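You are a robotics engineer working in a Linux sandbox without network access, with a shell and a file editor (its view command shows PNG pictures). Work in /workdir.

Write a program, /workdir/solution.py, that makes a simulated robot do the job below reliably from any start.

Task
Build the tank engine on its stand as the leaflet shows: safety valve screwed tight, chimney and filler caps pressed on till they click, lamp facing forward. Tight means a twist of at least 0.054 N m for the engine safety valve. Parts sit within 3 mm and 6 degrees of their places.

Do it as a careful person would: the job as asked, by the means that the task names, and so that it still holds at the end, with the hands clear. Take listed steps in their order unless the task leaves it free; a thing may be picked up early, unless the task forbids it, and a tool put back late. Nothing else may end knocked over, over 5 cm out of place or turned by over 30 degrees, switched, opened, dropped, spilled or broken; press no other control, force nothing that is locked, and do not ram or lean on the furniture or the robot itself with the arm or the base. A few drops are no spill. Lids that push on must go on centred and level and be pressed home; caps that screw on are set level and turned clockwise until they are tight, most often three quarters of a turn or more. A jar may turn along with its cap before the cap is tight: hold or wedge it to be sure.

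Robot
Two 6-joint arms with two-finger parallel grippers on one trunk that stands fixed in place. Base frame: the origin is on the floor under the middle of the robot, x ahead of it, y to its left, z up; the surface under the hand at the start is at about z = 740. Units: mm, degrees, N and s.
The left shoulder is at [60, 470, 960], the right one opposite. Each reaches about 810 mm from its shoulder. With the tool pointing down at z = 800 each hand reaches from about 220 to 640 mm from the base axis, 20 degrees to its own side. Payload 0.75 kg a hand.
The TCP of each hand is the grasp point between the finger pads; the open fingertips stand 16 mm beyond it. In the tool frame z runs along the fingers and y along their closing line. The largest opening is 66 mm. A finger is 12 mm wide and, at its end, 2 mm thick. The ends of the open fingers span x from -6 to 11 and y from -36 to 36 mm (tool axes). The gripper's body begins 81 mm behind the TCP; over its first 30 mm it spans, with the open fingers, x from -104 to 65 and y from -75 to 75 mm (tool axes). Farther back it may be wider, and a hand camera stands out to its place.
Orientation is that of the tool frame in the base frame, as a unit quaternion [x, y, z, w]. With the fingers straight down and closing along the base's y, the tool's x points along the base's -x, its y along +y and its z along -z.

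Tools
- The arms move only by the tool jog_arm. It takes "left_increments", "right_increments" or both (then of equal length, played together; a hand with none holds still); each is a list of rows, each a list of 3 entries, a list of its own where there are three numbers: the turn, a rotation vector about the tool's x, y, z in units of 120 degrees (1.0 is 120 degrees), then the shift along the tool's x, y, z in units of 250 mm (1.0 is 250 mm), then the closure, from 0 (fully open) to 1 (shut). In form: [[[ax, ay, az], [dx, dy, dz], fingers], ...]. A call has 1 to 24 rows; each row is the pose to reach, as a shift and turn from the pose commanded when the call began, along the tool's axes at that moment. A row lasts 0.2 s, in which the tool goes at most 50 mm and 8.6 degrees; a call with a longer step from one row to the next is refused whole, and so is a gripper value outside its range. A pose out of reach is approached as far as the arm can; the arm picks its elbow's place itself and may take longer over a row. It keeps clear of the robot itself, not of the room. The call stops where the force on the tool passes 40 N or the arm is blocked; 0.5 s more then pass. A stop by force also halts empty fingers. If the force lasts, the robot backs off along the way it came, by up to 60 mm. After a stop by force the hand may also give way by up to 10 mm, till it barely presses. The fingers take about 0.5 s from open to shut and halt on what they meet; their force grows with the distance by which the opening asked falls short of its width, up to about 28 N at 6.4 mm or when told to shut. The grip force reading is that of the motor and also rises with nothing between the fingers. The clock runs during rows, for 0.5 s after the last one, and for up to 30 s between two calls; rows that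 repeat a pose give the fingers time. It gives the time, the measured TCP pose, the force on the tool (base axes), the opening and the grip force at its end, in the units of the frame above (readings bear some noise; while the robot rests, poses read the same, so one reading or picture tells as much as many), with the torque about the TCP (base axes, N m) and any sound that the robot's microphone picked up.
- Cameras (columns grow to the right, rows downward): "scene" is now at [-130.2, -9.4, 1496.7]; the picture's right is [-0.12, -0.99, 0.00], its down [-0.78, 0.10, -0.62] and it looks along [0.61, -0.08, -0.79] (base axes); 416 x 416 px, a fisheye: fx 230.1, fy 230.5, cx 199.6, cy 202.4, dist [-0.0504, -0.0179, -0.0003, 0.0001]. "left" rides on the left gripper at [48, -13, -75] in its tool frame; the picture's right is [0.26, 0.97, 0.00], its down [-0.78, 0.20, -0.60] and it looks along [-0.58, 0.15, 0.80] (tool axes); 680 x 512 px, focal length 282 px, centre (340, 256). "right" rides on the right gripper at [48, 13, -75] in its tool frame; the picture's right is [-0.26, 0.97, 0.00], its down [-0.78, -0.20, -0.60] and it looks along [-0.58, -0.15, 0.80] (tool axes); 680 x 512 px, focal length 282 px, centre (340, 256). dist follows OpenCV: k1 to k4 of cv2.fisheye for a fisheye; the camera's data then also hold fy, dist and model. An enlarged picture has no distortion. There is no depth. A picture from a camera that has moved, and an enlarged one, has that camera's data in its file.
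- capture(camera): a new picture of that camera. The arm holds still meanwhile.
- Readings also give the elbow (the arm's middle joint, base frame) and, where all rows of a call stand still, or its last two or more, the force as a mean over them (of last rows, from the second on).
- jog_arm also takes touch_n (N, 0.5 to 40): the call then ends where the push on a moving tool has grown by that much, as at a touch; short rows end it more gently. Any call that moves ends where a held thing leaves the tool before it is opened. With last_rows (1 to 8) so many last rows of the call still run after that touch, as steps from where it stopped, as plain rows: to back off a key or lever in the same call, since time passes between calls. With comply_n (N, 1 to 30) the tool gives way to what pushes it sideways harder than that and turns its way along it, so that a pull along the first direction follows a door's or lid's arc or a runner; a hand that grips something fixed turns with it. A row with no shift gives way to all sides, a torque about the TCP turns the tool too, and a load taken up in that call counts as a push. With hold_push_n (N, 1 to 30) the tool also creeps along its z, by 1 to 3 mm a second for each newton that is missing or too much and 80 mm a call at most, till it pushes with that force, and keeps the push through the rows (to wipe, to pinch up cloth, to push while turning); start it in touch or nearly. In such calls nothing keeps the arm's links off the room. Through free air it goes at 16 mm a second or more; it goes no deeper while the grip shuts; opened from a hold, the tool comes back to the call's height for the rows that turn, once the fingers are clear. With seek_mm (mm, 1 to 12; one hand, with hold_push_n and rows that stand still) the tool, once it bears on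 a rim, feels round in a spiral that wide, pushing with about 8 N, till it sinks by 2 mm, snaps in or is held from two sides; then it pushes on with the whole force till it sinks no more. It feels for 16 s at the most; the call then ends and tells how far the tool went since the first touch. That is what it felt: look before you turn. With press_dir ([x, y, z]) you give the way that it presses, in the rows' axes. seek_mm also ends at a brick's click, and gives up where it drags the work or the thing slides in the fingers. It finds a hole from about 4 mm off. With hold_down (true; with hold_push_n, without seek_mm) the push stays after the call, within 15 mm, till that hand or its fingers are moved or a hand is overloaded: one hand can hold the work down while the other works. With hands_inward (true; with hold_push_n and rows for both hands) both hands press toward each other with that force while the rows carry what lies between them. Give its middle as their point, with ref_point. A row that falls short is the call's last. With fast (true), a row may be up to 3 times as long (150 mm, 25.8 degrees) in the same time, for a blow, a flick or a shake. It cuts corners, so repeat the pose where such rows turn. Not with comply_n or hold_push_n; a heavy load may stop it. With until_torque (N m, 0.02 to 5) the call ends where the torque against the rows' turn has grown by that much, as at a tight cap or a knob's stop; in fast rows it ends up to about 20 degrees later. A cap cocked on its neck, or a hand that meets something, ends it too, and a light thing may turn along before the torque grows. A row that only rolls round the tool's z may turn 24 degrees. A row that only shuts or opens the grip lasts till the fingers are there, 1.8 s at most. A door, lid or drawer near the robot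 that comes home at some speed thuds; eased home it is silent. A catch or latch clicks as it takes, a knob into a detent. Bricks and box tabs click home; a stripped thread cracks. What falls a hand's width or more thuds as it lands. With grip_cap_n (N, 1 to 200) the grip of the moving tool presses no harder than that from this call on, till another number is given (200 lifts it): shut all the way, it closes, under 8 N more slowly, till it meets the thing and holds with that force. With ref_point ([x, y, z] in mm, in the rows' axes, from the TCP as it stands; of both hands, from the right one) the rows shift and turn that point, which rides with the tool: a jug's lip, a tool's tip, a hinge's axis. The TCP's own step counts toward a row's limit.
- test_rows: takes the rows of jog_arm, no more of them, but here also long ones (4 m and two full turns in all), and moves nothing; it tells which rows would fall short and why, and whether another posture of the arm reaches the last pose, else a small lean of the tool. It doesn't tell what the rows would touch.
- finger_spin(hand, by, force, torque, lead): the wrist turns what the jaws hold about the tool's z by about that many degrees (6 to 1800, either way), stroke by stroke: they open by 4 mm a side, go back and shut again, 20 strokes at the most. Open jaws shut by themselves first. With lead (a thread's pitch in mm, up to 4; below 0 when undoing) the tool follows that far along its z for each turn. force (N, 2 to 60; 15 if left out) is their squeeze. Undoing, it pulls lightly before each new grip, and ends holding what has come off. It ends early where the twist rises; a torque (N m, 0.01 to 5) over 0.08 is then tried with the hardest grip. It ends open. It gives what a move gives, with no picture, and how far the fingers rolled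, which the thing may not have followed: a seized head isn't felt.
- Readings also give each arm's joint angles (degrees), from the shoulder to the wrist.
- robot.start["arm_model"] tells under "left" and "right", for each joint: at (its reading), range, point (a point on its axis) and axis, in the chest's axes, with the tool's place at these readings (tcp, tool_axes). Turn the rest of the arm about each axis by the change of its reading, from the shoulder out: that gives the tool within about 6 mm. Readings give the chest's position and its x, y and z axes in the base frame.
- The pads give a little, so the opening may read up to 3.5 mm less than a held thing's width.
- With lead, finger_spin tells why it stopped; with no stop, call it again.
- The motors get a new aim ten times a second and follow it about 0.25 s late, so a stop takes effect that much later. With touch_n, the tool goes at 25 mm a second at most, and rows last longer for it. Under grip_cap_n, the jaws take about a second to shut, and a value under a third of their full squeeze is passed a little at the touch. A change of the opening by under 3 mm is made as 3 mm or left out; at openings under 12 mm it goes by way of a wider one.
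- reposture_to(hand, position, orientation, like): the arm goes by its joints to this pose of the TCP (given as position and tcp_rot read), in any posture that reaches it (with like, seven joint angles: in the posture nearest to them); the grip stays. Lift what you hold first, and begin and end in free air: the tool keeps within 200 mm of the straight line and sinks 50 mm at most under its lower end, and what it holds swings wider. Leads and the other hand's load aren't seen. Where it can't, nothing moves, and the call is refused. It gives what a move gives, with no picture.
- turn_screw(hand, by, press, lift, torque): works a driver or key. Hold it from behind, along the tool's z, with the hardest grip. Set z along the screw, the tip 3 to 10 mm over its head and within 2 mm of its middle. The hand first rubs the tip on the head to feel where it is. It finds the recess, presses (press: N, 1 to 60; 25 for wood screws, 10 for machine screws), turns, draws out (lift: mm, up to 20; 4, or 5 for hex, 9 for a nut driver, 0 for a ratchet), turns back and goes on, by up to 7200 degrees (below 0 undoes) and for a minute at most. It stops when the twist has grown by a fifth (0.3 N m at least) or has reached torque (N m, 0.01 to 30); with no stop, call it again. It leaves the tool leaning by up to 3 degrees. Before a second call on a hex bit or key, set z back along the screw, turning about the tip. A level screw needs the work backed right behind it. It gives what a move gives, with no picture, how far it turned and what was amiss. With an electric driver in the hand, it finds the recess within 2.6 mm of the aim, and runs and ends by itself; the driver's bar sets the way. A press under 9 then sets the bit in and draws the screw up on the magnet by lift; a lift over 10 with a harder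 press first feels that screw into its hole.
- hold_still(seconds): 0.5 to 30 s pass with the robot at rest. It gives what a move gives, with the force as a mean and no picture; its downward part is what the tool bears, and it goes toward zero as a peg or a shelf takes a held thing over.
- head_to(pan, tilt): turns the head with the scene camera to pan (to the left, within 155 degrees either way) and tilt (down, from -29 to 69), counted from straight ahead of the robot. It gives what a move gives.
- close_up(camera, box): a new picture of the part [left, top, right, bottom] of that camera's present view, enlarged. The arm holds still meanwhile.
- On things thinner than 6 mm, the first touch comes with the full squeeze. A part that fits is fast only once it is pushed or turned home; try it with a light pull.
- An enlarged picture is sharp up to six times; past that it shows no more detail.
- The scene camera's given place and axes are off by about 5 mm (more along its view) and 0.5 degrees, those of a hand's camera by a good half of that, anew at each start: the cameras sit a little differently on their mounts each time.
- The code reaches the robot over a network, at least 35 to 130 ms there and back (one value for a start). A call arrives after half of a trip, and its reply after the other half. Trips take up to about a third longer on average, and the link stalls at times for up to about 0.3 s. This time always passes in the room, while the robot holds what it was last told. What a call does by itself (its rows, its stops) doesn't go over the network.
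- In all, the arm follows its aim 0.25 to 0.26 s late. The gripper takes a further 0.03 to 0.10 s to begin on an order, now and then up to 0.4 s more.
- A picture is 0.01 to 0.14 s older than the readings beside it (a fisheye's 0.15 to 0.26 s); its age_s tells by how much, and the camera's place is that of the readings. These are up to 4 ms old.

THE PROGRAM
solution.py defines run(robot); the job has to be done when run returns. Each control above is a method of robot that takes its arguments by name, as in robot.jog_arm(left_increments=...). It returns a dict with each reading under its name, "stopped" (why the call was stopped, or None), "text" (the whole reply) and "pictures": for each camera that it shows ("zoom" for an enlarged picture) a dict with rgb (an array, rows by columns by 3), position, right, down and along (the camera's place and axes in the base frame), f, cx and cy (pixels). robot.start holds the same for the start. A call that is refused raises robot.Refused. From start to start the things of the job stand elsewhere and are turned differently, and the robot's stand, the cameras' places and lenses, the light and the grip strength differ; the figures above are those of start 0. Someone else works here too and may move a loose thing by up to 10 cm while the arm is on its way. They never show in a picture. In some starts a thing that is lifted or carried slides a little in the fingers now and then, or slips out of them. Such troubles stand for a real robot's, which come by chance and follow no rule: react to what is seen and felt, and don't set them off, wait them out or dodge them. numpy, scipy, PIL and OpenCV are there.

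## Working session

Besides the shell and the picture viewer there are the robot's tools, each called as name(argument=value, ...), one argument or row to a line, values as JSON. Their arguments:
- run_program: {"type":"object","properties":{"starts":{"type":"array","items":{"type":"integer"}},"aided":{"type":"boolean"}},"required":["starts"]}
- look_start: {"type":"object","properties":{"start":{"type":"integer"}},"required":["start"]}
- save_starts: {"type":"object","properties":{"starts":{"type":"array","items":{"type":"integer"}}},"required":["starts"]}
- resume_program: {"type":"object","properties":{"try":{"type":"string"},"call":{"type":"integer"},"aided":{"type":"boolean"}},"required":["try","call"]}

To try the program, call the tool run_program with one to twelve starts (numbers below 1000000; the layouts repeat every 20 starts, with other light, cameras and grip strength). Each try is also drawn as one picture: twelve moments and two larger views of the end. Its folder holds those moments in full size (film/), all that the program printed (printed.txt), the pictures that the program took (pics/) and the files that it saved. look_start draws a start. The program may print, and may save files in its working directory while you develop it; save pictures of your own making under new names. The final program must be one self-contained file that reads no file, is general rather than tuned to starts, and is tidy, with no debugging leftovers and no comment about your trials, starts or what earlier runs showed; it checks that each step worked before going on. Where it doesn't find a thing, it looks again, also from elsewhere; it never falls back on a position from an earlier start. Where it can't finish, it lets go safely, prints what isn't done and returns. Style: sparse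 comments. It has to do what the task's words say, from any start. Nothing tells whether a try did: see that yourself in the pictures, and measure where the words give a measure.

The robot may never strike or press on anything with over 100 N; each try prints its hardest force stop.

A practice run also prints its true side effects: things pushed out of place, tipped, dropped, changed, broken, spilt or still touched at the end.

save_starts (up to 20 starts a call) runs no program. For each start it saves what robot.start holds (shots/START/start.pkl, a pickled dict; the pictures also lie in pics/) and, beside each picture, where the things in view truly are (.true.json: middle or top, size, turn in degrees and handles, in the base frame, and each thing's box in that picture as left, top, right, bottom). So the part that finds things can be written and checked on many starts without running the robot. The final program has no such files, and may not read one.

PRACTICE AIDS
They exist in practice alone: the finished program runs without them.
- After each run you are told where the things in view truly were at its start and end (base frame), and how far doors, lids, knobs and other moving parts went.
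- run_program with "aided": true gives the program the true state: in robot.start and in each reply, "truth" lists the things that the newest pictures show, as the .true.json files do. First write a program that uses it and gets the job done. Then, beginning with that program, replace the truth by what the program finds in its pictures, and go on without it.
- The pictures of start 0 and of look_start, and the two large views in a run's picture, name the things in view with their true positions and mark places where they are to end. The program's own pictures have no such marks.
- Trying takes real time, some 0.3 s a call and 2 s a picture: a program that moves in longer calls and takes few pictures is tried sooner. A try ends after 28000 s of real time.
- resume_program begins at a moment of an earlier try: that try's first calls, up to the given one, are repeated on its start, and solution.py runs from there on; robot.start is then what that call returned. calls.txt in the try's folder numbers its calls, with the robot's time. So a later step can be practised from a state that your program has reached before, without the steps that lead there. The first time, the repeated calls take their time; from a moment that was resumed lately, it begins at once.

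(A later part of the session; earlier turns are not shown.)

```bash
cd /workdir && cat src/e_search.py
```

```text
from d_vision import *


# ---------------------------------------------------------------- searching pictures for parts

HALF_TURN = about("z", 180)


def sphere(count):
    k = np.arange(count) + 0.5
    z = 1 - 2 * k / count
    return np.stack([np.sqrt(1 - z * z) * np.cos(2.399963 * k), np.sqrt(1 - z * z) * np.sin(2.399963 * k), z], 1)


SIGHTS = sphere(90)


@cache
def hull_corners(shape):
    return shape.corners[ConvexHull(shape.corners).vertices]


@cache
def centre_of_mass(shape):
    points = shape.low + (shape.high - shape.low) * RANDOM.random((20000, 3))
    return points[shape.depth(points, 1) < 0].mean(0)


@cache
def rests(shape):
    """Turns in which a shape can lie on a level top, and the height of its middle then."""
    hull = ConvexHull(shape.corners)
    normals, drop = hull.equations[:, :3], -hull.equations[:, :3] @ centre_of_mass(shape) - hull.equations[:, 3]
    feet = centre_of_mass(shape) + normals * drop[:, None]
    downs = [-UP]
    for down in normals[(feet @ normals.T + hull.equations[:, 3]).max(1) < 0.05]:
        if angle(np.array(downs), down).min() > 9:
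            downs.append(down)
    turns = np.array([swing(down, -UP) for down in downs])
    return turns, -(turns[:, 2] @ (hull_corners(shape) - shape.middle).T).min(1)


@cache
def faces_in_sight(shape, count=64):
    """From each of the SIGHTS, an even choice of the points that show, with area vectors and paints."""
    points, normals, piece, area = shape.skin(900)
    order = np.argsort(shape.paints[piece], kind="stable")
    found = []
    for sight in SIGHTS:
        i = order[normals[order] @ sight > 0.1]
        i = i[shape.cast(sight * 2e3, points[i])[0] > 0.9995]
        sums = np.cumsum(normals[i] @ sight)
        i = i[np.searchsorted(sums, (np.arange(count) + 0.5) / count * sums[-1])]
        vectors = normals[i] / (normals[i] @ sight)[:, None] * sums[-1] * area / count
        found.append((points[i] - shape.middle - 0.3 * normals[i], vectors, shape.paints[piece[i]]))
    points, vectors, paints = zip(*found)
    return np.float32(points), np.float32(vectors), np.array(paints)


class Canvas:
    """A view as a raster that tells how deep the known things lie and how well they explain its colours."""

    def __init__(self, view, bodies, step):
        self.view, self.step = view, step
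        width, height = (view.size / step).astype(int)
        self.uv = (np.stack(np.meshgrid(np.arange(width), np.arange(height)), -1).astype(np.float32) + 0.5) * step
        self.shades = shade(view.colours(self.uv, step * 0.8))
        self.depth = np.full((height, width), 1e4, np.float32)
        self.known = np.full((height, width), 0.7, np.float32)
        for body in (*bodies, *view.screens):
            self.add(body)

    def add(self, body):
        view = self.view
        uv = view.project(apply(body.T, hull_corners(body.shape))) / self.step
        (left, top), (right, bottom) = np.clip([uv.min(0) - 2, uv.max(0) + 3], 0, self.depth.shape[::-1]).astype(int)
        for row in range(top, bottom if right > left else top, 64):
            band = np.s_[row:min(row + 64, bottom), left:right]
            rays = view.rays(self.uv[band])
            hit, paint = (x.reshape(rays.shape[:2]) for x in first_hit(view.eye, view.eye + rays.reshape(-1, 3), [body]))
            nearer = hit < self.depth[band]
            least = 1 if body in view.screens else 0.6 * (body.kind in KIT)
            known = np.maximum(PAINT_TABLE[paint, self.shades[band]], least) * nearer
            self.depth[band] = np.minimum(self.depth[band], hit)
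            rim = cv2.dilate(known.astype(np.float32), np.ones((3, 3), np.uint8))
            self.known[band] = np.where(nearer, known, np.maximum(self.known[band], rim))

    def score(self, shape, R, middles):
        """For many poses of a shape: the area that it newly explains, less the area that it gets wrong."""
        T = self.view.camera.T
        sights = np.einsum("nji,nj->ni", R, unit(T[:3, 3] - middles))
        points, vectors, paints = (x[np.argmax(sights @ SIGHTS.T, 1)] for x in faces_in_sight(shape))
        c = points @ np.float32(np.swapaxes(R, 1, 2) @ T[:3, :3]) + np.float32((middles - T[:3, 3]) @ T[:3, :3])[:, None]
        u, v = ((c[..., k] / c[..., 2] * (self.view.f / self.step) + self.view.centre[k] / self.step).astype(int)
                for k in range(2))
        height, width = self.depth.shape
        cell = np.clip(v, 0, height - 1) * width + np.clip(u, 0, width - 1)
        shown = (u >= 0) & (u < width) & (v >= 0) & (v < height) & (self.depth.ravel()[cell] > norm(c) - 12)
        gain = PAINT_TABLE[paints, self.shades.ravel()[cell]] - self.known.ravel()[cell] - 0.15
        return np.sum(np.where(shown, gain, -0.05) * np.maximum(vectors @ np.float32(sights)[..., None], 0)[..., 0], 1)

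    def seeds(self, shape, level, allowed, count):
        """Places at a level where most of a shape's colours are unexplained."""
        view = self.view
        share = np.bincount(faces_in_sight(shape)[2].ravel()) / faces_in_sight(shape)[2].size
        gain = np.maximum(PAINT_TABLE[np.flatnonzero(share > 0.08)].max(0)[self.shades] - self.known, 0) ** 2
        size = max(shape.radius * view.f / self.step / np.median(self.depth[self.depth < 1e4]), 3)
        gain = cv2.blur(cv2.blur(gain, (int(size), int(size))), (int(size), int(size)))
        peaks = np.argwhere((gain == cv2.dilate(gain, np.ones((int(size),) * 2, np.uint8))) & (gain > 0.01))
        peaks = peaks[np.argsort(-gain[tuple(peaks.T)])]
        rays = view.rays(self.uv[tuple(peaks.T)])
        places = view.eye + rays * ((level - view.eye[2]) / np.minimum(rays[:, 2], -1e-3))[:, None]
        return places[allowed(places)][:count]

    def poses_near(self, shape, seed, level, count=3000):
        """The best poses, in different turns, of a shape that lies near the ray through a seed."""
        turns, heights = rests(shape)
        k = RANDOM.integers(len(turns), size=count) * (RANDOM.random(count) < 0.65)
        R = about("z", RANDOM.uniform(0, 360, count)) @ turns[k]
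        R[::10] = Rotation.random(len(R[::10]), random_state=RANDOM).as_matrix()
        ray = unit(seed - self.view.eye)
        middles = seed + ray * ((level + heights[k] - seed[2]) / ray[2])[:, None]
        middles[:, :2] += RANDOM.normal(0, 0.22 * shape.radius, (count, 2))
        best = self.distinct(R, self.score(shape, R, middles), 24, 25)
        R, middles = R[best], middles[best]
        for spread in (1, 0.7, 0.5, 0.35, 0.2):
            noise = RANDOM.normal(0, spread, (len(R), 40, 6)) * (np.arange(40) > 0)[:, None]
            R = rot(noise[..., :3] * [6, 6, 16]) @ R[:, None]
            middles = middles[:, None] + noise[..., 3:] * np.array([0.13, 0.13, 0]) * shape.radius
            scores = self.score(shape, R.reshape(-1, 3, 3), middles.reshape(-1, 3)).reshape(len(R), -1)
            best = np.arange(len(R)), scores.argmax(1)
            R, middles, scores = R[best], middles[best], scores[best]
        return [(scores[i], frame(R[i], middles[i] - R[i] @ shape.middle)) for i in np.argsort(-scores)]

    @staticmethod
    def distinct(R, scores, count, apart):
        order, chosen = np.argsort(-scores)[:600], []
        while len(order) and len(chosen) < count:
            chosen.append(order[0])
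            order = order[np.sum(R[order] * R[order[0]], (1, 2)) < 1 + 2 * np.cos(np.radians(apart))]
        return chosen


def gap_below(body, grounds):
    """How far a body stands off what it could lie on."""
    points = apply(body.T, np.vstack([body.shape.skin(1500)[0], hull_corners(body.shape)]))
    return min(ground.shape.depth(apply(inv(ground.T), points), 60).min() for ground in grounds)


def set_down(body, eye, grounds):
    """Slides a body along the line of sight till it touches the ground."""
    ray = unit(body.middle - eye)
    for _ in range(4):
        body.T = shift(ray * np.clip(gap_below(body, grounds) / -ray[2], -25, 25)) @ body.T


def alike(kind, A, B, distance, turn):
    """Whether two poses of a part are near each other, but for its symmetry."""
    middle = SHAPES[kind].middle
    return norm(apply(A, middle) - apply(B, middle)) < distance and norm(misturn(kind, A, B)) < turn


def misturn(kind, A, B):
    """The least turn from pose A to one that looks like B."""
    return rotvec(nearest_twin(kind, B, A)[:3, :3] @ A[:3, :3].T)


def nearest_twin(kind, T, near):
    """Of the poses of a part that its symmetry makes the same as T, the one most like near."""
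    twins = T @ symmetries(kind, 360)
    return twins[np.argmax(np.sum(twins[:, :3, :3] * near[:3, :3], (1, 2)))]


@cache
def symmetries(kind, steps):
    spins = np.arange(steps) * 360 / steps
    if kind == "wheelset":
        return frame(np.vstack([about("y", spins), HALF_TURN @ about("y", spins)]))
    return frame(about("z", spins if kind in ROUND else [0, 180] if kind in TWO_WAY else [0]))


def look_alikes(body):
    """Other turns of a part about its middle that have nearly the same outline."""
    turns = [HALF_TURN, about("x", 180), about("y", 180)]
    if body.kind in ("lamp", "smokebox", "boiler", "toolbox"):
        axis = "z" if body.kind in ("lamp", "smokebox") else "x"
        turns += [about(axis, a) for a in ((45, 90, 135, 225, 270, 315) if body.kind == "lamp" else (90, 270))]
    poses = [body.T]
    others = [body.T @ turned(np.eye(4), R, body.shape.middle * [body.kind != "lamp", 1, 1]) for R in turns]
    for T in others + [turned(body.T, swing(body.T[:3, 2], UP), body.middle)]:
        if not any(alike(body.kind, T, other, 5, 10) for other in poses):
            poses.append(T)
    return poses[1:]


def likelihood(body, others):
    """A factor on the evidence for a pose: lower where it would fall over, higher where it stands upright."""
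    points = apply(body.T, np.vstack([body.shape.skin(1500)[0], hull_corners(body.shape)]))
    near = [other for other in others if norm(other.middle - body.middle) < other.shape.radius + body.shape.radius]
    feet = points[np.min([other.shape.depth(apply(inv(other.T), points), 4) for other in near], 0) < 2, :2]
    feet -= apply(body.T, centre_of_mass(body.shape))[:2]
    overhang = -(feet @ about("z", np.arange(0, 360, 15))[:, :2, 0].T).max(0).min() if len(feet) else 10
    return (1.12 if body.T[2, 2] > 0.99 and body.kind != "wheelset" else 1) - np.clip(0.03 * (overhang - 1), 0, 0.25)


def polish(view, body, others, grounds):
    """Fits a part to a view, lying flat if it nearly does; returns the evidence for it, and the part."""
    for reaches in ((0.07 * body.shape.radius + 2.5, 2.5), (2, 1.2)):
        ups = rests(body.shape)[0][:, 2] @ body.T[:3, :3].T
        up = ups[np.argmax(ups[:, 2])]
        level = body.at(turned(body.T, swing(up, UP), body.middle))
        flat = angle(up, UP) < (12 if reaches[0] > 2 else 3)
        body.T = level.T if flat else body.T
        set_down(body, view.eye, grounds)
        across = swing(UP, unit(body.middle - view.eye))
        fit([view], [body], {body: block_diag(leeway([4, 4, 1], 1, across)[:3, :3], np.diag([9, 9, 64]) * (1 if flat else 3))},
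            others, reaches, 120)
    found = evidence([view], body, others)
    return found._replace(total=found.total * likelihood(body, others) ** np.sign(found.total)), body


def ranked(found):
    """The distinct ones of some finds, the likeliest first."""
    best = []
    for proof, body in sorted(found, key=lambda f: -f[0].total):
        if not any(alike(body.kind, body.T, other.T, 5, 15) for _, other in best):
            best.append((proof, body))
    return best


def search(canvas, kind, others, grounds, allowed, seeds=5):
    """The likeliest places of a part in a picture, each with the evidence for it."""
    shape, level = SHAPES[kind], grounds[0].T[2, 3] - 4
    poses = [pose for seed in canvas.seeds(shape, level + 0.4 * min(shape.high - shape.low), allowed, seeds)
             for pose in canvas.poses_near(shape, seed, level)]
    poses.sort(key=lambda pose: -pose[0])
    tried, found = [], []
    for score, T in poses:
        crowded = sum(norm(T[:3, 3] - t[:3, 3]) < 2 * shape.radius for t in tried) > 4
        if len(tried) < 9 and score > 0.4 * max(poses[0][0], 0) and not crowded and not any(alike(kind, T, t, 10, 25) for t in tried):
            tried.append(T)
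            found.append(polish(canvas.view, Body(kind, shape, T), others, grounds))
    if found:
        found += [polish(canvas.view, Body(kind, shape, T), others, grounds) for T in look_alikes(ranked(found)[0][1])]
    return ranked(found)


def mosaic(tiles, camera, f, low, high):
    """Enlarged pictures of one camera, joined on the part of its image plane from low to high."""
    size = np.ceil((high - low) * f).astype(int)
    rgb, best = np.empty((size[1], size[0], 3), np.uint8), np.zeros(size[::-1], np.uint8)
    rgb[:] = TABLE_RGB
    whole = View(rgb, f, -low * f, camera)
    for tile in tiles:
        corners = np.array([(0, 0), (1, 0), (1, 1), (0, 1)]) * tile.size
        H = cv2.getPerspectiveTransform(np.float32(corners - 0.5), np.float32(whole.project(whole.eye + tile.rays(corners)) - 0.5))
        inside = np.minimum.outer(*[np.minimum(np.arange(n), np.arange(n)[::-1]) for n in tile.size[::-1]])
        inside = cv2.warpPerspective(np.uint8(np.minimum(inside, 255)), H, size)
        better = inside > np.maximum(best, 1)
        rgb[better], best[better] = cv2.warpPerspective(tile.levels[0], H, size, flags=cv2.INTER_CUBIC)[better], inside[better]
    return whole


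def find_bench(view, level):
    """The board with its stand; the camera's colours and its tilt are set by them."""
    camera = view.camera
    grid = np.stack(np.meshgrid(np.arange(150, 950, 4.0), np.arange(-800, 800, 4.0), level, indexing="ij"), -1)[:, :, 0]
    uv = view.project(grid)
    rgb = view.colours(uv, 4)
    tones = tone(rgb)
    wood = view.holds(uv) & (np.abs(tones[..., 1] - 0.24) < 0.2) & (np.abs(tones[..., 2] - 0.58) < 0.25) & (tones[..., 0] > 4.6)
    if wood.sum() < 500:
        return None
    camera.balance *= TABLE_RGB / np.median(rgb[wood], 0)
    shades = shade(view.colours(uv, 4))
    board, slate = (np.float32(PAINT_TABLE[paint][shades] * view.holds(uv)) for paint in (BOARD, SLATE))
    points, normals, piece, _ = SHAPES["bench"].skin(3000)
    points, piece = points[normals[:, 2] > 0.9], piece[normals[:, 2] > 0.9]
    found = []
    for yaw in (*range(75, 106, 3), *range(255, 286, 3)):
        cells = np.round((points @ about("z", yaw).T)[:, :2] / 4).astype(int) + 110
        total = 0
        for chance, paint, weight in ((board, BOARD, 1), (slate, SLATE, 3)):
            kernel = np.zeros((221, 221), np.float32)
            np.add.at(kernel, tuple(cells[SHAPES["bench"].paints[piece] == paint].T), weight)
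            total = total + cv2.filter2D(chance, -1, kernel, borderType=cv2.BORDER_CONSTANT)
        found.append((total.max(), frame(about("z", yaw), grid.reshape(-1, 3)[total.argmax()])))
    bench = Body("bench", SHAPES["bench"], max(found, key=lambda f: f[0])[1])
    fit([view], [bench], {bench: leeway([20, 20, 0.01], [0.01, 0.01, 3])}, reaches=(25, 12), count=400)
    fit([view], [bench], {bench: leeway([20, 20, 2], [0.01, 0.01, 1]), camera: leeway(5, 0.5)},
        reaches=(8, 4, 2, 1, 1), count=900)
    balance_by_board(view, bench, [])
    return bench if evidence([view], bench, []).match > 0.5 else None


def balance_by_board(view, bench, others):
    points, _, piece, _ = bench.shape.skin(3000)
    points = apply(bench.T, points[(piece == 0) & (points[:, 2] > -0.1)])
    uv = view.project(points)
    uv = uv[view.holds(uv) & in_sight(view.eye, points, [bench, *others, *view.screens])]
    if len(uv) > 30:
        view.camera.balance *= BOARD_RGB / np.median(view.colours(uv[:, None], 3)[:, 0], 0)


def find_leaflet(canvas, bench):
    shape, count = SHAPES["leaflet"], 6000
    T = bench.T @ frame(about("z", RANDOM.normal(-90, 10, count)), RANDOM.normal([0, -210, -9], [60, 40, 0], (count, 3)))
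    best = np.argsort(-canvas.score(shape, T[:, :3, :3], T[:, :3, :3] @ shape.middle + T[:, :3, 3]))[:6]
    found = [Body("leaflet", shape, pose) for pose in T[best]]
    for leaflet in found:
        fit([canvas.view], [leaflet], {leaflet: leeway([20, 20, 0.01], [0.01, 0.01, 5])}, reaches=(30, 15, 6, 3))
    return max(found, key=lambda leaflet: evidence([canvas.view], leaflet, [bench]).total)
```

```bash
cd /workdir && cat src/f_arm.py
```

```text
from e_search import *


# ---------------------------------------------------------------- an arm: what it reads, where it truly is, how to move it

OPEN = 66.0
# Spreads of what makes the readings untrue: the shoulder's pose, the joints' zeros, the tool's mount and a local rest.
ERRORS = np.r_[[7] * 3, [0.6] * 3, 0.7, 1, 1, 2.5, 2.5, 2.5, [1.5] * 3, [0.5] * 3, [0.35] * 3, [0.1] * 3]
SAG, PLAY = np.array([0, 0.15, 0.09, 0, 0, 0]), np.array([0.14, 0.6, 0.4, 0.12, 0.22, 0.15])
PLAY_UNDER_LOAD = np.array([0, 0.06, 0, 0, 0, 0])
NEGLIGIBLE, RUN_UP = np.array([0.04, 0.06, 0.08, 0.15, 0.12, 0.2]), np.array([0.22, 0.15, 0.5])
STIFFNESS = np.array([240, 240, 240, 120, 120, 120])


class Setback(Exception):
    """A step that didn't work out and may be tried again."""


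def six(v):
    return frame(rot(v[..., 3:]), v[..., :3])


def weight_torques(hand, q):
    T, axes, points = chain(hand, q)
    masses = [(1.2, (points[..., 1, :] + points[..., 2, :]) / 2, 1), (1, (points[..., 2, :] + points[..., 3, :]) / 2, 2),
              (1, points[..., 3, :] + 80 * T[..., :3, 2], 5)]
    return sum(-9.81e-3 * mass * np.sum(axes * np.cross(at[..., None, :] - points, UP), -1) * (np.arange(6) <= last)
               for mass, at, last in masses)


def between(a, b, count):
    return a + np.multiply.outer(np.arange(1, count + 1) / count, b - a)


def straight(A, B, count):
    change = between(np.zeros(6), np.r_[B[:3, 3] - A[:3, 3], rotvec(B[:3, :3] @ A[:3, :3].T)], count)
    return frame(rot(change[:, 3:]) @ A[:3, :3], A[:3, 3] + change[:, :3])


def pose_of(picture):
    axes = np.array([picture[name] for name in ("right", "down", "along")]).T
    return frame(Rotation.from_matrix(axes).as_matrix(), picture["position"])


def view_of(picture, camera, screens=()):
    return View(picture["rgb"], picture["f"], (picture["cx"], picture["cy"]), camera, screens)


class Arm:
    """Poses are true ones, in the frame of the bench as seen; joint angles are as read."""

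    def __init__(self, robot, hand):
        self.robot, self.hand = robot, hand
        self.tool = Body("palm", SHAPES["palm"], np.eye(4))
        self.camera, self.camera_fits = Camera(camera_mount(hand), self.tool), []
        self.fingers = [Body("finger", SHAPES[name], np.eye(4), self.tool) for name in ("finger", "other finger")]
        self.errors, self.spread = np.zeros(len(ERRORS)), np.diag(ERRORS ** 2)
        self.opening, self.load, self.q, self.picture = OPEN, None, None, None
        self.read(robot.start)
        self.command, self.intent, self.side, self.trim = forward(hand, self.q), self.q, np.ones(6), np.zeros(6)
        self.in_step = False

    def read(self, reply):
        hand = self.hand
        q = np.array(reply[hand + "_joint angles"])[[0, 1, 3, 4, 5, 6]] * MIRROR[hand]
        T, J, weights = forward(hand, q), jacobian(hand, q), np.array([1.5, 1.5, 1.5, 0.3, 0.3, 0.3])
        rest = np.r_[reply[hand + "_position"] - T[:3, 3],
                     rotvec(Rotation.from_quat(reply[hand + "_tcp_rot"]).as_matrix() @ T[:3, :3].T)]
        q += np.linalg.solve(np.eye(6) + J.T * weights @ J, J.T * weights @ rest)
        if self.q is not None:
            kept = np.r_[np.ones(18), np.full(6, np.exp(-norm(q - self.q) / 25))]
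            self.errors *= kept
            self.spread = self.spread * np.outer(kept, kept) + np.diag((1 - kept ** 2) * ERRORS ** 2)
        self.reply, self.q, self.width = reply, q, reply[hand + "_width"]
        self.tool.T = self.pose(q)
        for finger, side in zip(self.fingers, SIDES):
            finger.local = shift(0, side * self.width / 2, 0)

    def ends(self, errors):
        base = shift(SHOULDER[self.hand]) @ six(errors[..., :6]) @ shift(-SHOULDER[self.hand])
        return base, six(errors[..., 12:18] + errors[..., 18:])

    def pose(self, q, errors=None):
        errors = self.errors if errors is None else errors
        base, mount = self.ends(errors)
        return base @ forward(self.hand, q + errors[..., 6:12]) @ mount

    def joints(self, T):
        base, mount = self.ends(self.errors)
        return joints_for(self.hand, inv(base) @ T @ inv(mount)) - self.errors[6:12]

    def sensitivity(self):
        here = self.tool.at(self.pose(self.q))
        return np.array([offset(self.tool.at(T), here.T) for T in self.pose(self.q, self.errors + np.eye(24) / 100)]).T * 100

    def doubt(self):
        H = self.sensitivity()
        return H @ self.spread @ H.T

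    def learn(self, spread):
        """Takes the tool's pose, as just fitted to a picture with that covariance, into the errors."""
        H, seen = self.sensitivity(), self.tool.at(self.tool.T)
        before = H @ self.spread @ H.T
        gain = self.spread @ H.T @ np.linalg.inv(before)
        for _ in range(2):
            self.errors += gain @ offset(seen, self.pose(self.q))
        self.spread -= gain @ (before - spread) @ gain.T
        self.tool.T = self.pose(self.q)

    def within_reach(self, T):
        """Poses drawn in, level, as far as the wrist needs."""
        base, mount = self.ends(self.errors)
        wrist = (inv(base) @ T @ inv(mount) @ [0, 0, -WRIST, 1])[..., :3] - SHOULDER[self.hand]
        excess = norm(wrist[..., :2]) - np.sqrt(np.maximum(594 ** 2 - wrist[..., 2] ** 2, 0))
        return frame(p=-unit(wrist * [1, 1, 0]) * np.maximum(excess, 0)[..., None]) @ T

    def jog(self, poses, **options):
        rows = [[(rotvec(D[:3, :3]) / 120).tolist(), (D[:3, 3] / 250).tolist(), 1 - self.opening / OPEN]
                for D in inv(self.command) @ poses]
        self.read(self.robot.jog_arm(**{self.hand + "_increments": rows}, **options))
        self.command = poses[-1]
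        if self.reply["stopped"] or "out of reach" in self.reply["text"]:
            self.command, self.intent, self.in_step = forward(self.hand, self.q), self.q, False
            raise Setback(f"the {self.hand} arm stopped: {self.reply['stopped'] or 'out of reach'}")

    def follow(self, path, pace=45.0, push=0):
        """Runs along a fine path of joint angles at so many mm a row; push (degrees) is added at its end.

        The command runs ahead of each joint by its sag and its friction."""
        held, side = [self.intent], [self.side]
        for q in path:
            side.append(np.where((q - held[-1]) * side[-1] < -NEGLIGIBLE, -side[-1], side[-1]))
            held.append(np.where((q - held[-1]) * side[-1] > 0, q, held[-1]))
        held, side, torques = np.array(held), np.array(side), weight_torques(self.hand, np.array(held))
        self.trim *= np.exp(-(norm(held[-1] - held[0]) / 30) ** 2)
        aims = held + self.trim - SAG * torques + side * (PLAY + PLAY_UNDER_LOAD * np.abs(torques))
        aims[0], aims[-1] = joints_for(self.hand, self.command), aims[-1] + push
        steps = forward(self.hand, aims)
        steps = inv(steps[:-1]) @ steps[1:]
        travel = norm(np.diff(forward(self.hand, held)[:, :3, 3], axis=0))
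        rows = np.max([norm(steps[:, :3, 3]) / 44, norm(rotvec(steps[:, :3, :3])) / 7.8, travel / pace], 0)
        rows = np.r_[0, np.cumsum(rows + 1e-6)]
        marks = np.r_[between(0, max(rows[-1] - 0.3, 0.7 * rows[-1]), int(rows[-1]) + 1), rows[-1], rows[-1]]
        poses = forward(self.hand, np.stack([np.interp(marks, rows, column) for column in aims.T], 1))
        self.intent, self.side = held[-1], side[-1]
        for chunk in np.array_split(poses, -(-len(poses) // 22)):
            self.jog(chunk)

    def line(self, *poses):
        """The joint path of straight moves through poses."""
        path, last = [], self.pose(self.intent)
        for T in poses:
            count = int(max(norm(T[:3, 3] - last[:3, 3]), norm(rotvec(T[:3, :3] @ last[:3, :3].T))) / 1.5) + 3
            path.append(self.joints(straight(last, T, count)))
            last = T
        return np.vstack(path)

    def move(self, *poses, **options):
        self.follow(self.line(*poses), **options)

    def creep(self, T, point, pace=5.0, beyond=0):
        """Shifts the tool, without turning, till a point of it is where a pose has it; small turns come in jumps."""
        step = apply(T, point) - apply(self.tool.T, point) + beyond
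        count = int(min(norm(step) / pace, 20)) + 1
        self.jog(frame(p=np.vstack([between(np.zeros(3), step, count), step])) @ self.command)
        self.intent = self.q

    def settle(self, T, way, points, tolerance, tries=3):
        """Goes to a pose till points of the tool lie within a tolerance across a way, along which it can then go on
        without any joint turning back."""
        q, point = self.joints(T), points.mean(0)
        onward = self.joints(shift(7 * way) @ T) - q
        side = np.where(np.abs(onward) > 0.02, np.sign(onward), self.side)[:3]
        onward = np.r_[onward[:3] + side * RUN_UP, 0, 0, 0]
        run_up = chain(self.hand, q)[2][3] - chain(self.hand, q - onward)[2][3]
        for _ in range(tries):
            self.move(shift(-1.5 * run_up) @ T, shift(-0.6 * run_up) @ T, pace=10)
            turn = rotvec(T[:3, :3] @ self.tool.T[:3, :3].T)
            self.creep(T, point)
            miss = apply(T, points) - apply(self.tool.T, points)
            if norm(np.cross(miss, way)).max() < tolerance:
                break
            self.trim += self.joints(turned(T, rot(0.7 * turn), apply(T, point))) - q
        return norm(np.cross(miss, way)).max()

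    def grip(self, opening, **options):
        self.opening = float(np.clip(opening, 0, OPEN))
        self.jog(np.array([self.command] * 2), **options)

    def reposture(self, q):
        """Goes through free air to a posture, after which the commanded pose is known."""
        T, start = forward(self.hand, q), self.q
        self.read(self.robot.reposture_to(hand=self.hand, position=T[:3, 3].tolist(),
                                          orientation=Rotation.from_matrix(T[:3, :3]).as_quat().tolist(),
                                          like=np.insert(q * MIRROR[self.hand], 2, 0).tolist()))
        self.command, self.intent, self.side, self.trim = T, self.q, np.where(q > start, 1, -1), np.zeros(6)
        self.in_step = True

    def view(self):
        self.picture = self.robot.capture(camera=self.hand)["pictures"][self.hand]
        return view_of(self.picture, self.camera, self.fingers)

    def close_up(self, view, body, margin=12):
        """An enlarged view of a body in the last picture, or that picture where the body is large in it."""
        uv = view.project(apply(body.T, hull_corners(body.shape)))
        size = max(1.25 * np.ptp(uv, axis=0).max() + 2 * margin, 100)
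        if size > 330:
            return view
        corner = np.clip((uv.min(0) + uv.max(0) - size) / 2, 0, view.size - size)
        zoom = self.robot.close_up(camera=self.hand, box=np.r_[corner, corner + size].astype(int).tolist())["pictures"]["zoom"]
        camera = Camera(frame((inv(pose_of(self.picture)) @ pose_of(zoom))[:3, :3]), self.camera)
        camera.balance = self.camera.balance
        return view_of(zoom, camera, self.fingers)

    def find_fingers(self, view):
        """Fits the camera's place on the tool to the fingers in a view of it."""
        camera, given = Camera(self.camera.local), camera_mount(self.hand)
        fit([View(view.levels[0], view.f, view.centre, camera)], [finger.at(finger.local) for finger in self.fingers],
            {camera: leeway(2.4, 0.3)}, (), (5, 2.5, 1.2, 0.8), homes={camera: given})
        self.camera_fits.append(offset(camera, given))
        camera.local = given
        nudge(camera, np.median(self.camera_fits, 0))
        self.camera.local = camera.local
```

```bash
cd /workdir && cat src/g_scene.py
```

```text
from f_arm import *


# ---------------------------------------------------------------- room for the hand

def hand_skin():
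    """Points of a shut hand, how far each goes with half the opening, and the radius that covers the gaps between them."""
    (tip, root), points, radii = SHAPES["finger"].corners[:16].reshape(2, 8, 3)[:, ::2], [], []
    for share in (0, 0.04, 0.09, 0.15, 0.22, 0.3, 0.39, 0.49, 0.6, 0.72, 0.85, 1):
        a, b, c, d = tip + share * (root - tip)
        points += [between(a, c, 4), between(c, d, 1 + int(3 * share)), between(d, b, 4), between(b, a, 1 + int(3 * share))]
        radii += [2.5 * share] * sum(map(len, points[-4:]))
    knuckle = SHAPES["finger"].skin(120)[0]
    points = np.vstack(points + [knuckle[knuckle[:, 2] < -42]])
    radii = np.r_[radii, np.full(len(points) - len(radii), 4)]
    body, normals = SHAPES["palm"].skin(420)[:2]
    body = np.vstack([body[normals[:, 2] > -0.5], SHAPES["palm"].corners])
    return (np.vstack([points, points * [1, -1, 1], body]), np.repeat([1, -1, 0], [len(points), len(points), len(body)]),
            np.r_[radii, radii, np.full(len(body), 5)])


HAND_POINTS, HAND_SIDES, HAND_RADII = hand_skin()


def hand_points(T, opening):
    """For each tool pose and opening, the points of the hand."""
    R = T[:, :3, :3]
    apart = (R[:, :, 1] * np.reshape(opening, (-1, 1)) / 2)[:, None] * HAND_SIDES[:, None]
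    return HAND_POINTS @ np.swapaxes(R, 1, 2) + apart + T[:, None, :3, 3]


def gaps(points, radii, bodies, within=16.0):
    """For each set of balls, how far it stays from the bodies."""
    least = np.full(len(points), within)
    low, high = points.min(1) - within - 5, points.max(1) + within + 5
    for body in bodies:
        corners = apply(body.T, hull_corners(body.shape))
        near = np.flatnonzero(np.all((low < corners.max(0)) & (high > corners.min(0)), 1) & (least > -3))
        sets, nth = np.nonzero(points[near, :, 2] < corners[:, 2].max() + within + 5)
        local = apply(inv(body.T), points[near[sets], nth])
        i = np.flatnonzero(np.all((local > body.shape.low - within - 5) & (local < body.shape.high + within + 5), 1))
        flat = body.kind in ("table", "board")
        np.minimum.at(least, near[sets[i]], body.shape.depth(local[i], within + 5) - (0 if flat else radii[nth[i]]))
    return least


def hand_gaps(T, opening, bodies, within=16.0):
    opening = np.broadcast_to(opening, len(T))
    return np.concatenate([np.zeros(0)] + [gaps(hand_points(T[i:i + 200], opening[i:i + 200]), HAND_RADII, bodies, within)
                                           for i in range(0, len(T), 200)])


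def part_points(shape, T):
    points = np.vstack([shape.skin(500)[0], hull_corners(shape)[::1 + len(hull_corners(shape)) // 60]])
    return points @ np.swapaxes(T[:, :3, :3], 1, 2) + T[:, None, :3, 3]


def part_gaps(shape, T, bodies, within=16.0):
    points = part_points(shape, T)
    return gaps(points, np.zeros(points.shape[1]), bodies, within)


# ---------------------------------------------------------------- what is where

SURE, LIKELY = 0.74, 0.6
PAD = np.array([2.8, 0, 12.5])


def edge_support(views, seen, others):
    """The share of some bodies' edges that the pictures bear out, and the length in sight."""
    lines = outlines(views, seen, others, 1.2, 200)
    length = sum(line.spacing.sum() for line in lines)
    return sum(line.borne_out(1.5) for line in lines) / (length + 1e-9), length


class Scene:
    def __init__(self, robot):
        self.robot, self.arms = robot, [Arm(robot, hand) for hand in HANDS]
        self.bench = self.table = self.leaflet = self.head = None
        self.floors, self.loose, self.built = [], [], []

    def things(self, *but):
        """All that can hide something."""
        return [body for body in (self.bench, self.table, self.leaflet, *self.built, *self.loose) if body not in but]

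    def obstacles(self, *but):
        held = [arm.load for arm in self.arms]
        return [body for body in (*self.floors, self.leaflet, *self.built, *self.loose) if body not in (*but, *held)]

    def on_table(self, places):
        x, y, _ = apply(inv(self.bench.T), places).T
        return (np.abs(x) < 630) & (y < 250) & (y > -420)

    # ---- moving about

    def route(self, arm, goal):
        """A joint path to a pose: up, across at the lowest level that is free, and down."""
        obstacles, start = self.obstacles(), arm.pose(arm.intent)
        across = arm.pose(np.vstack([arm.intent, between(arm.intent, arm.joints(goal), 40)]))

        def room(T):
            gap = hand_gaps(T, max(arm.opening, arm.width), obstacles)
            return np.minimum(gap, part_gaps(arm.load.shape, T @ arm.load.local, obstacles)) if arm.load else gap

        lowest = hand_points(across, OPEN)[..., 2].min(1)
        if arm.load:
            lowest = np.minimum(lowest, part_points(arm.load.shape, across @ arm.load.local)[..., 2].min(1))
        least = np.minimum(room(across[[0, -1]]).min(), 2) - 1.5
        for level in self.bench.T[2, 3] + np.array([25, 50, 80, 110, 150, 190, 230, 290]):
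            raised = frame(p=np.maximum(level - lowest, 0)[:, None] * UP) @ across
            poses = np.vstack([straight(start, raised[0], 12), raised, straight(raised[-1], goal, 12)])
            path = np.clip(arm.joints(np.vstack([arm.within_reach(poses[:-1]), poses[-1:]])), Q_LOW - 4, Q_HIGH + 4)
            gap = room(arm.pose(path[::2]))
            if gap[6:-6].min() > 12 and gap.min() > least:
                return path
        raise Setback("no free way for the hand")

    def travel(self, arm, goal):
        for other in self.arms:
            if other is not arm:
                self.park(other)
        arm.follow(self.route(arm, goal))

    def park(self, arm):
        q = joints_for(arm.hand, frame(DOWN, SHOULDER[arm.hand] * [1, 1.15, 1] + [280, 0, 70]))
        if norm(q - arm.q) > 6 and self.bench:
            arm.follow(self.route(arm, arm.pose(q)))
        if not arm.in_step:
            arm.reposture(q)

    # ---- the head's camera

    def overview(self):
        """The whole table, joined from enlarged pictures, with the arms out of the way."""
        for arm in self.arms:
            self.park(arm)
        if self.head is None:
            self.robot.head_to(pan=0, tilt=50)
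        picture = self.robot.capture(camera="scene")["pictures"]["scene"]
        given = Camera(pose_of(picture))
        area = np.stack(np.meshgrid(np.arange(230, 830, 20), np.arange(-690, 600, 20), [740, 830]), -1).reshape(-1, 3)
        flat = apply(inv(given.T), area)
        flat = flat[:, :2] / flat[:, 2:]
        slant = np.arctan(norm(flat))
        bent = slant * np.polyval([*picture.get("dist", [])[::-1], 1], slant ** 2)
        pixels = unit(flat) * bent[:, None] * picture["f"] + [picture["cx"], picture["cy"]]
        tiles = []
        for cell in np.unique((pixels - pixels.min(0)) // 64, axis=0):
            corner = np.clip(pixels.min(0) + 64 * cell - 3, 0, np.array(picture["rgb"].shape[1::-1]) - 70).astype(int)
            zoom = self.robot.close_up(camera="scene", box=[*corner.tolist(), *(corner + 70).tolist()])["pictures"]["zoom"]
            tiles.append(view_of(zoom, Camera(pose_of(zoom))))
        view = mosaic(tiles, given, 1100, flat.min(0), flat.max(0))
        view.screens = [Body("shroud", SHAPES["shroud"], arm.tool.T) for arm in self.arms]
        view.camera = self.head = self.head or given
        return view

    def find_fixtures(self):
        view = self.overview()
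        self.bench = find_bench(view, 749)
        if self.bench is None:
            self.head = None
            raise Setback("the stand isn't in sight")
        self.table = Body("table", SHAPES["table"], self.bench.T)
        self.floors = [self.table] + [Body(kind, SHAPES[kind], self.bench.T) for kind in ("board", "fixtures")]
        self.leaflet = find_leaflet(Canvas(view, [self.bench, self.table], 4), self.bench)
        return view

    def missing(self):
        kinds = [part.kind for part in self.loose + self.built]
        return [kind for kind, count in KIT.items() for _ in range(count - kinds.count(kind))]

    def find_parts(self, view, step):
        """Searches a picture for the parts whose places aren't known."""
        canvas = Canvas(view, self.things(), step)
        for kind in self.missing():
            found = search(canvas, kind, self.things(), [self.bench, self.table], self.on_table)
            if found and found[0][0].match > 0.6 and found[0][0].total > 0:
                part = found[0][1]
                part.rivals = [other.T for _, other in found[1:4]]
                self.loose.append(part)
                canvas.add(part)

    # ---- the hands' cameras

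    def look(self, arm, fingers=False):
        """A picture from a hand, whose true pose is then learnt from the bench and the engine in it."""
        view = arm.view()
        if fingers:
            arm.find_fingers(view)
        self.locate(arm, view)
        return view

    def locate(self, arm, view):
        tool, spread = arm.tool, arm.doubt()
        blur = np.sqrt(np.trace(spread[:3, :3])) + 3 * np.sqrt(np.trace(spread[3:, 3:]))
        marks = [self.bench] + [part for part in self.built if part.shape.radius > 40]
        free = {tool: spread} | {part: leeway(0.3, 0.2) for part in marks if part.kind == "chassis"}
        start, others = {body: body.local for body in free}, self.things(*marks)
        if blur > 6:
            large, found = marks + [part for part in self.loose if part.shape.radius > 25], []
            for attempt in range(10):
                tool.local = start[tool]
                nudge(tool, 0.8 * bool(attempt) * RANDOM.multivariate_normal(np.zeros(6), spread))
                fit([view], large, {tool: 4 * spread}, (), np.geomspace(1.5 * blur, 2.5, 4), 100, start)
                found.append((edge_support([view], large, [])[0], tool.local))
                if found[-1][0] > 0.66:
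                    break
            tool.local = max(found, key=lambda f: f[0])[1]
            spreads = fit([view], marks, free, others, (4, 2, 1.2), 400, start)
        else:
            spreads = fit([view], marks, free, others, (3 + 1.5 * blur, 2, 1.2), 400, start, guesses=400)
        if edge_support([view], marks, others)[0] > 0.5:
            arm.learn(spreads[tool])
            balance_by_board(view, self.bench, self.things(self.bench))
        else:
            for body, local in start.items():
                body.local = local

    def vantage(self, arm, point, distance, toward=None, count=3000):
        """A free pose from which a hand's camera sees a point from about that far, and along a direction if given."""
        R = about("z", RANDOM.uniform(0, 360, count)) @ rot(RANDOM.normal(0, 17, (count, 3)) * [1, 1, 0]) @ DOWN
        rays = unit(np.c_[RANDOM.uniform(-0.3, 0.3, count), RANDOM.uniform(-0.6, -0.3, count), np.ones(count)])
        away = distance * RANDOM.uniform(1, 1.8, count)
        in_tool = apply(arm.camera.local, rays * away[:, None])
        T = frame(R, point - np.einsum("nij,nj->ni", R, in_tool))
        q, sight = arm.joints(T), R @ arm.camera.local[:3, :3] @ rays[..., None]
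        cost = np.abs(q - arm.q).max(1) / 60 + 2 * away / distance + np.where(joint_room(q) > 6, 0, np.inf)
        cost += 0 if toward is None else angle(sight[..., 0], toward) / 8
        best = np.argsort(cost)[:150]
        best = best[np.isfinite(cost[best]) & (hand_gaps(T[best], arm.opening, self.obstacles(), 25.0) > 20)]
        return T[best[0]] if len(best) else None

    def calibrate(self, arm):
        """Learns an arm's errors from views of the bench, and its camera's place from its fingers in them."""
        side = np.sign(SHOULDER[arm.hand][1])
        middle = self.bench.T[:3, 3] + [-40, 0, 0]
        for opening, out, toward in ((50, 230, (1, -0.5, -1.6)), (28, 120, (0, -1, -1.3)), (12, 200, (0.5, 0.6, -1.6))):
            goal = self.vantage(arm, middle + [0, side * (out + max(0, -side * middle[1])), 0], 240, np.multiply(toward, [1, side, 1]))
            if goal is not None:
                arm.opening = opening
                self.travel(arm, goal)
                self.look(arm, fingers=True)

    def examine(self, arm, part):
        """Fits a loose part to a near view; one that isn't as thought is looked for around its place. False if it's gone."""
        view = self.look(arm)
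        others, grounds = self.things(part), [self.bench, self.table, *self.built[2:]]
        near = arm.close_up(view, part)
        poses = [part.T] + ([*part.rivals, *look_alikes(part)] if part.rivals is not None else [])
        found = ranked([polish(near, part.at(T), others, grounds) for T in poses if norm(part.at(T).middle - part.middle) < 25])
        if found[0][0].match < SURE:
            def allowed(places):
                return norm(places - part.middle) < 130 + part.shape.radius

            wider = search(Canvas(view, others, 1 if part.shape.radius < 30 else 2), part.kind, others, grounds, allowed)
            if wider and wider[0][0].match > 0.5:
                near = arm.close_up(view, wider[0][1])
                poses = [body.T for _, body in wider[:3] + found[:1]] + look_alikes(wider[0][1])
                found = ranked([polish(near, part.at(T), others, grounds) for T in poses])
        proof, best = found[0]
        if proof.match < LIKELY:
            self.loose.remove(part)
            return False
        part.T, part.rivals = nearest_twin(part.kind, best.T, part.T), None
        return True

    def look_at_load(self, arm):
        """Learns how the held part sits in the fingers."""
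        part, view = arm.load, self.look(arm)
        near, others, axes, start = arm.close_up(view, part), self.things(part), arm.tool.T[:3, :3], part.T
        fit([near], [part], {part: leeway([1, 0.5, 1], [1.5, 4, 1.5], axes)}, others, (3, 1.5, 1))
        found = [(evidence([near], part, others), part.at(part.T))]
        for turn, slide in () if found[0][0].match > SURE else [(a, d) for a in (0, -12, 12, -28, 28) for d in (0, 6)]:
            other = part.at(shift(0, 0, -slide) @ turned(start, rot(turn * axes[:, 1]), apply(arm.tool.T, PAD)))
            fit([near], [other], {other: leeway([4, 1, 4], [5, 12, 5], axes)}, others, (8, 4, 2, 1), 150)
            found.append((evidence([near], other, others), other))
        proof, best = max(found, key=lambda f: f[0].total)
        part.T = best.T
        return proof.match > LIKELY
```

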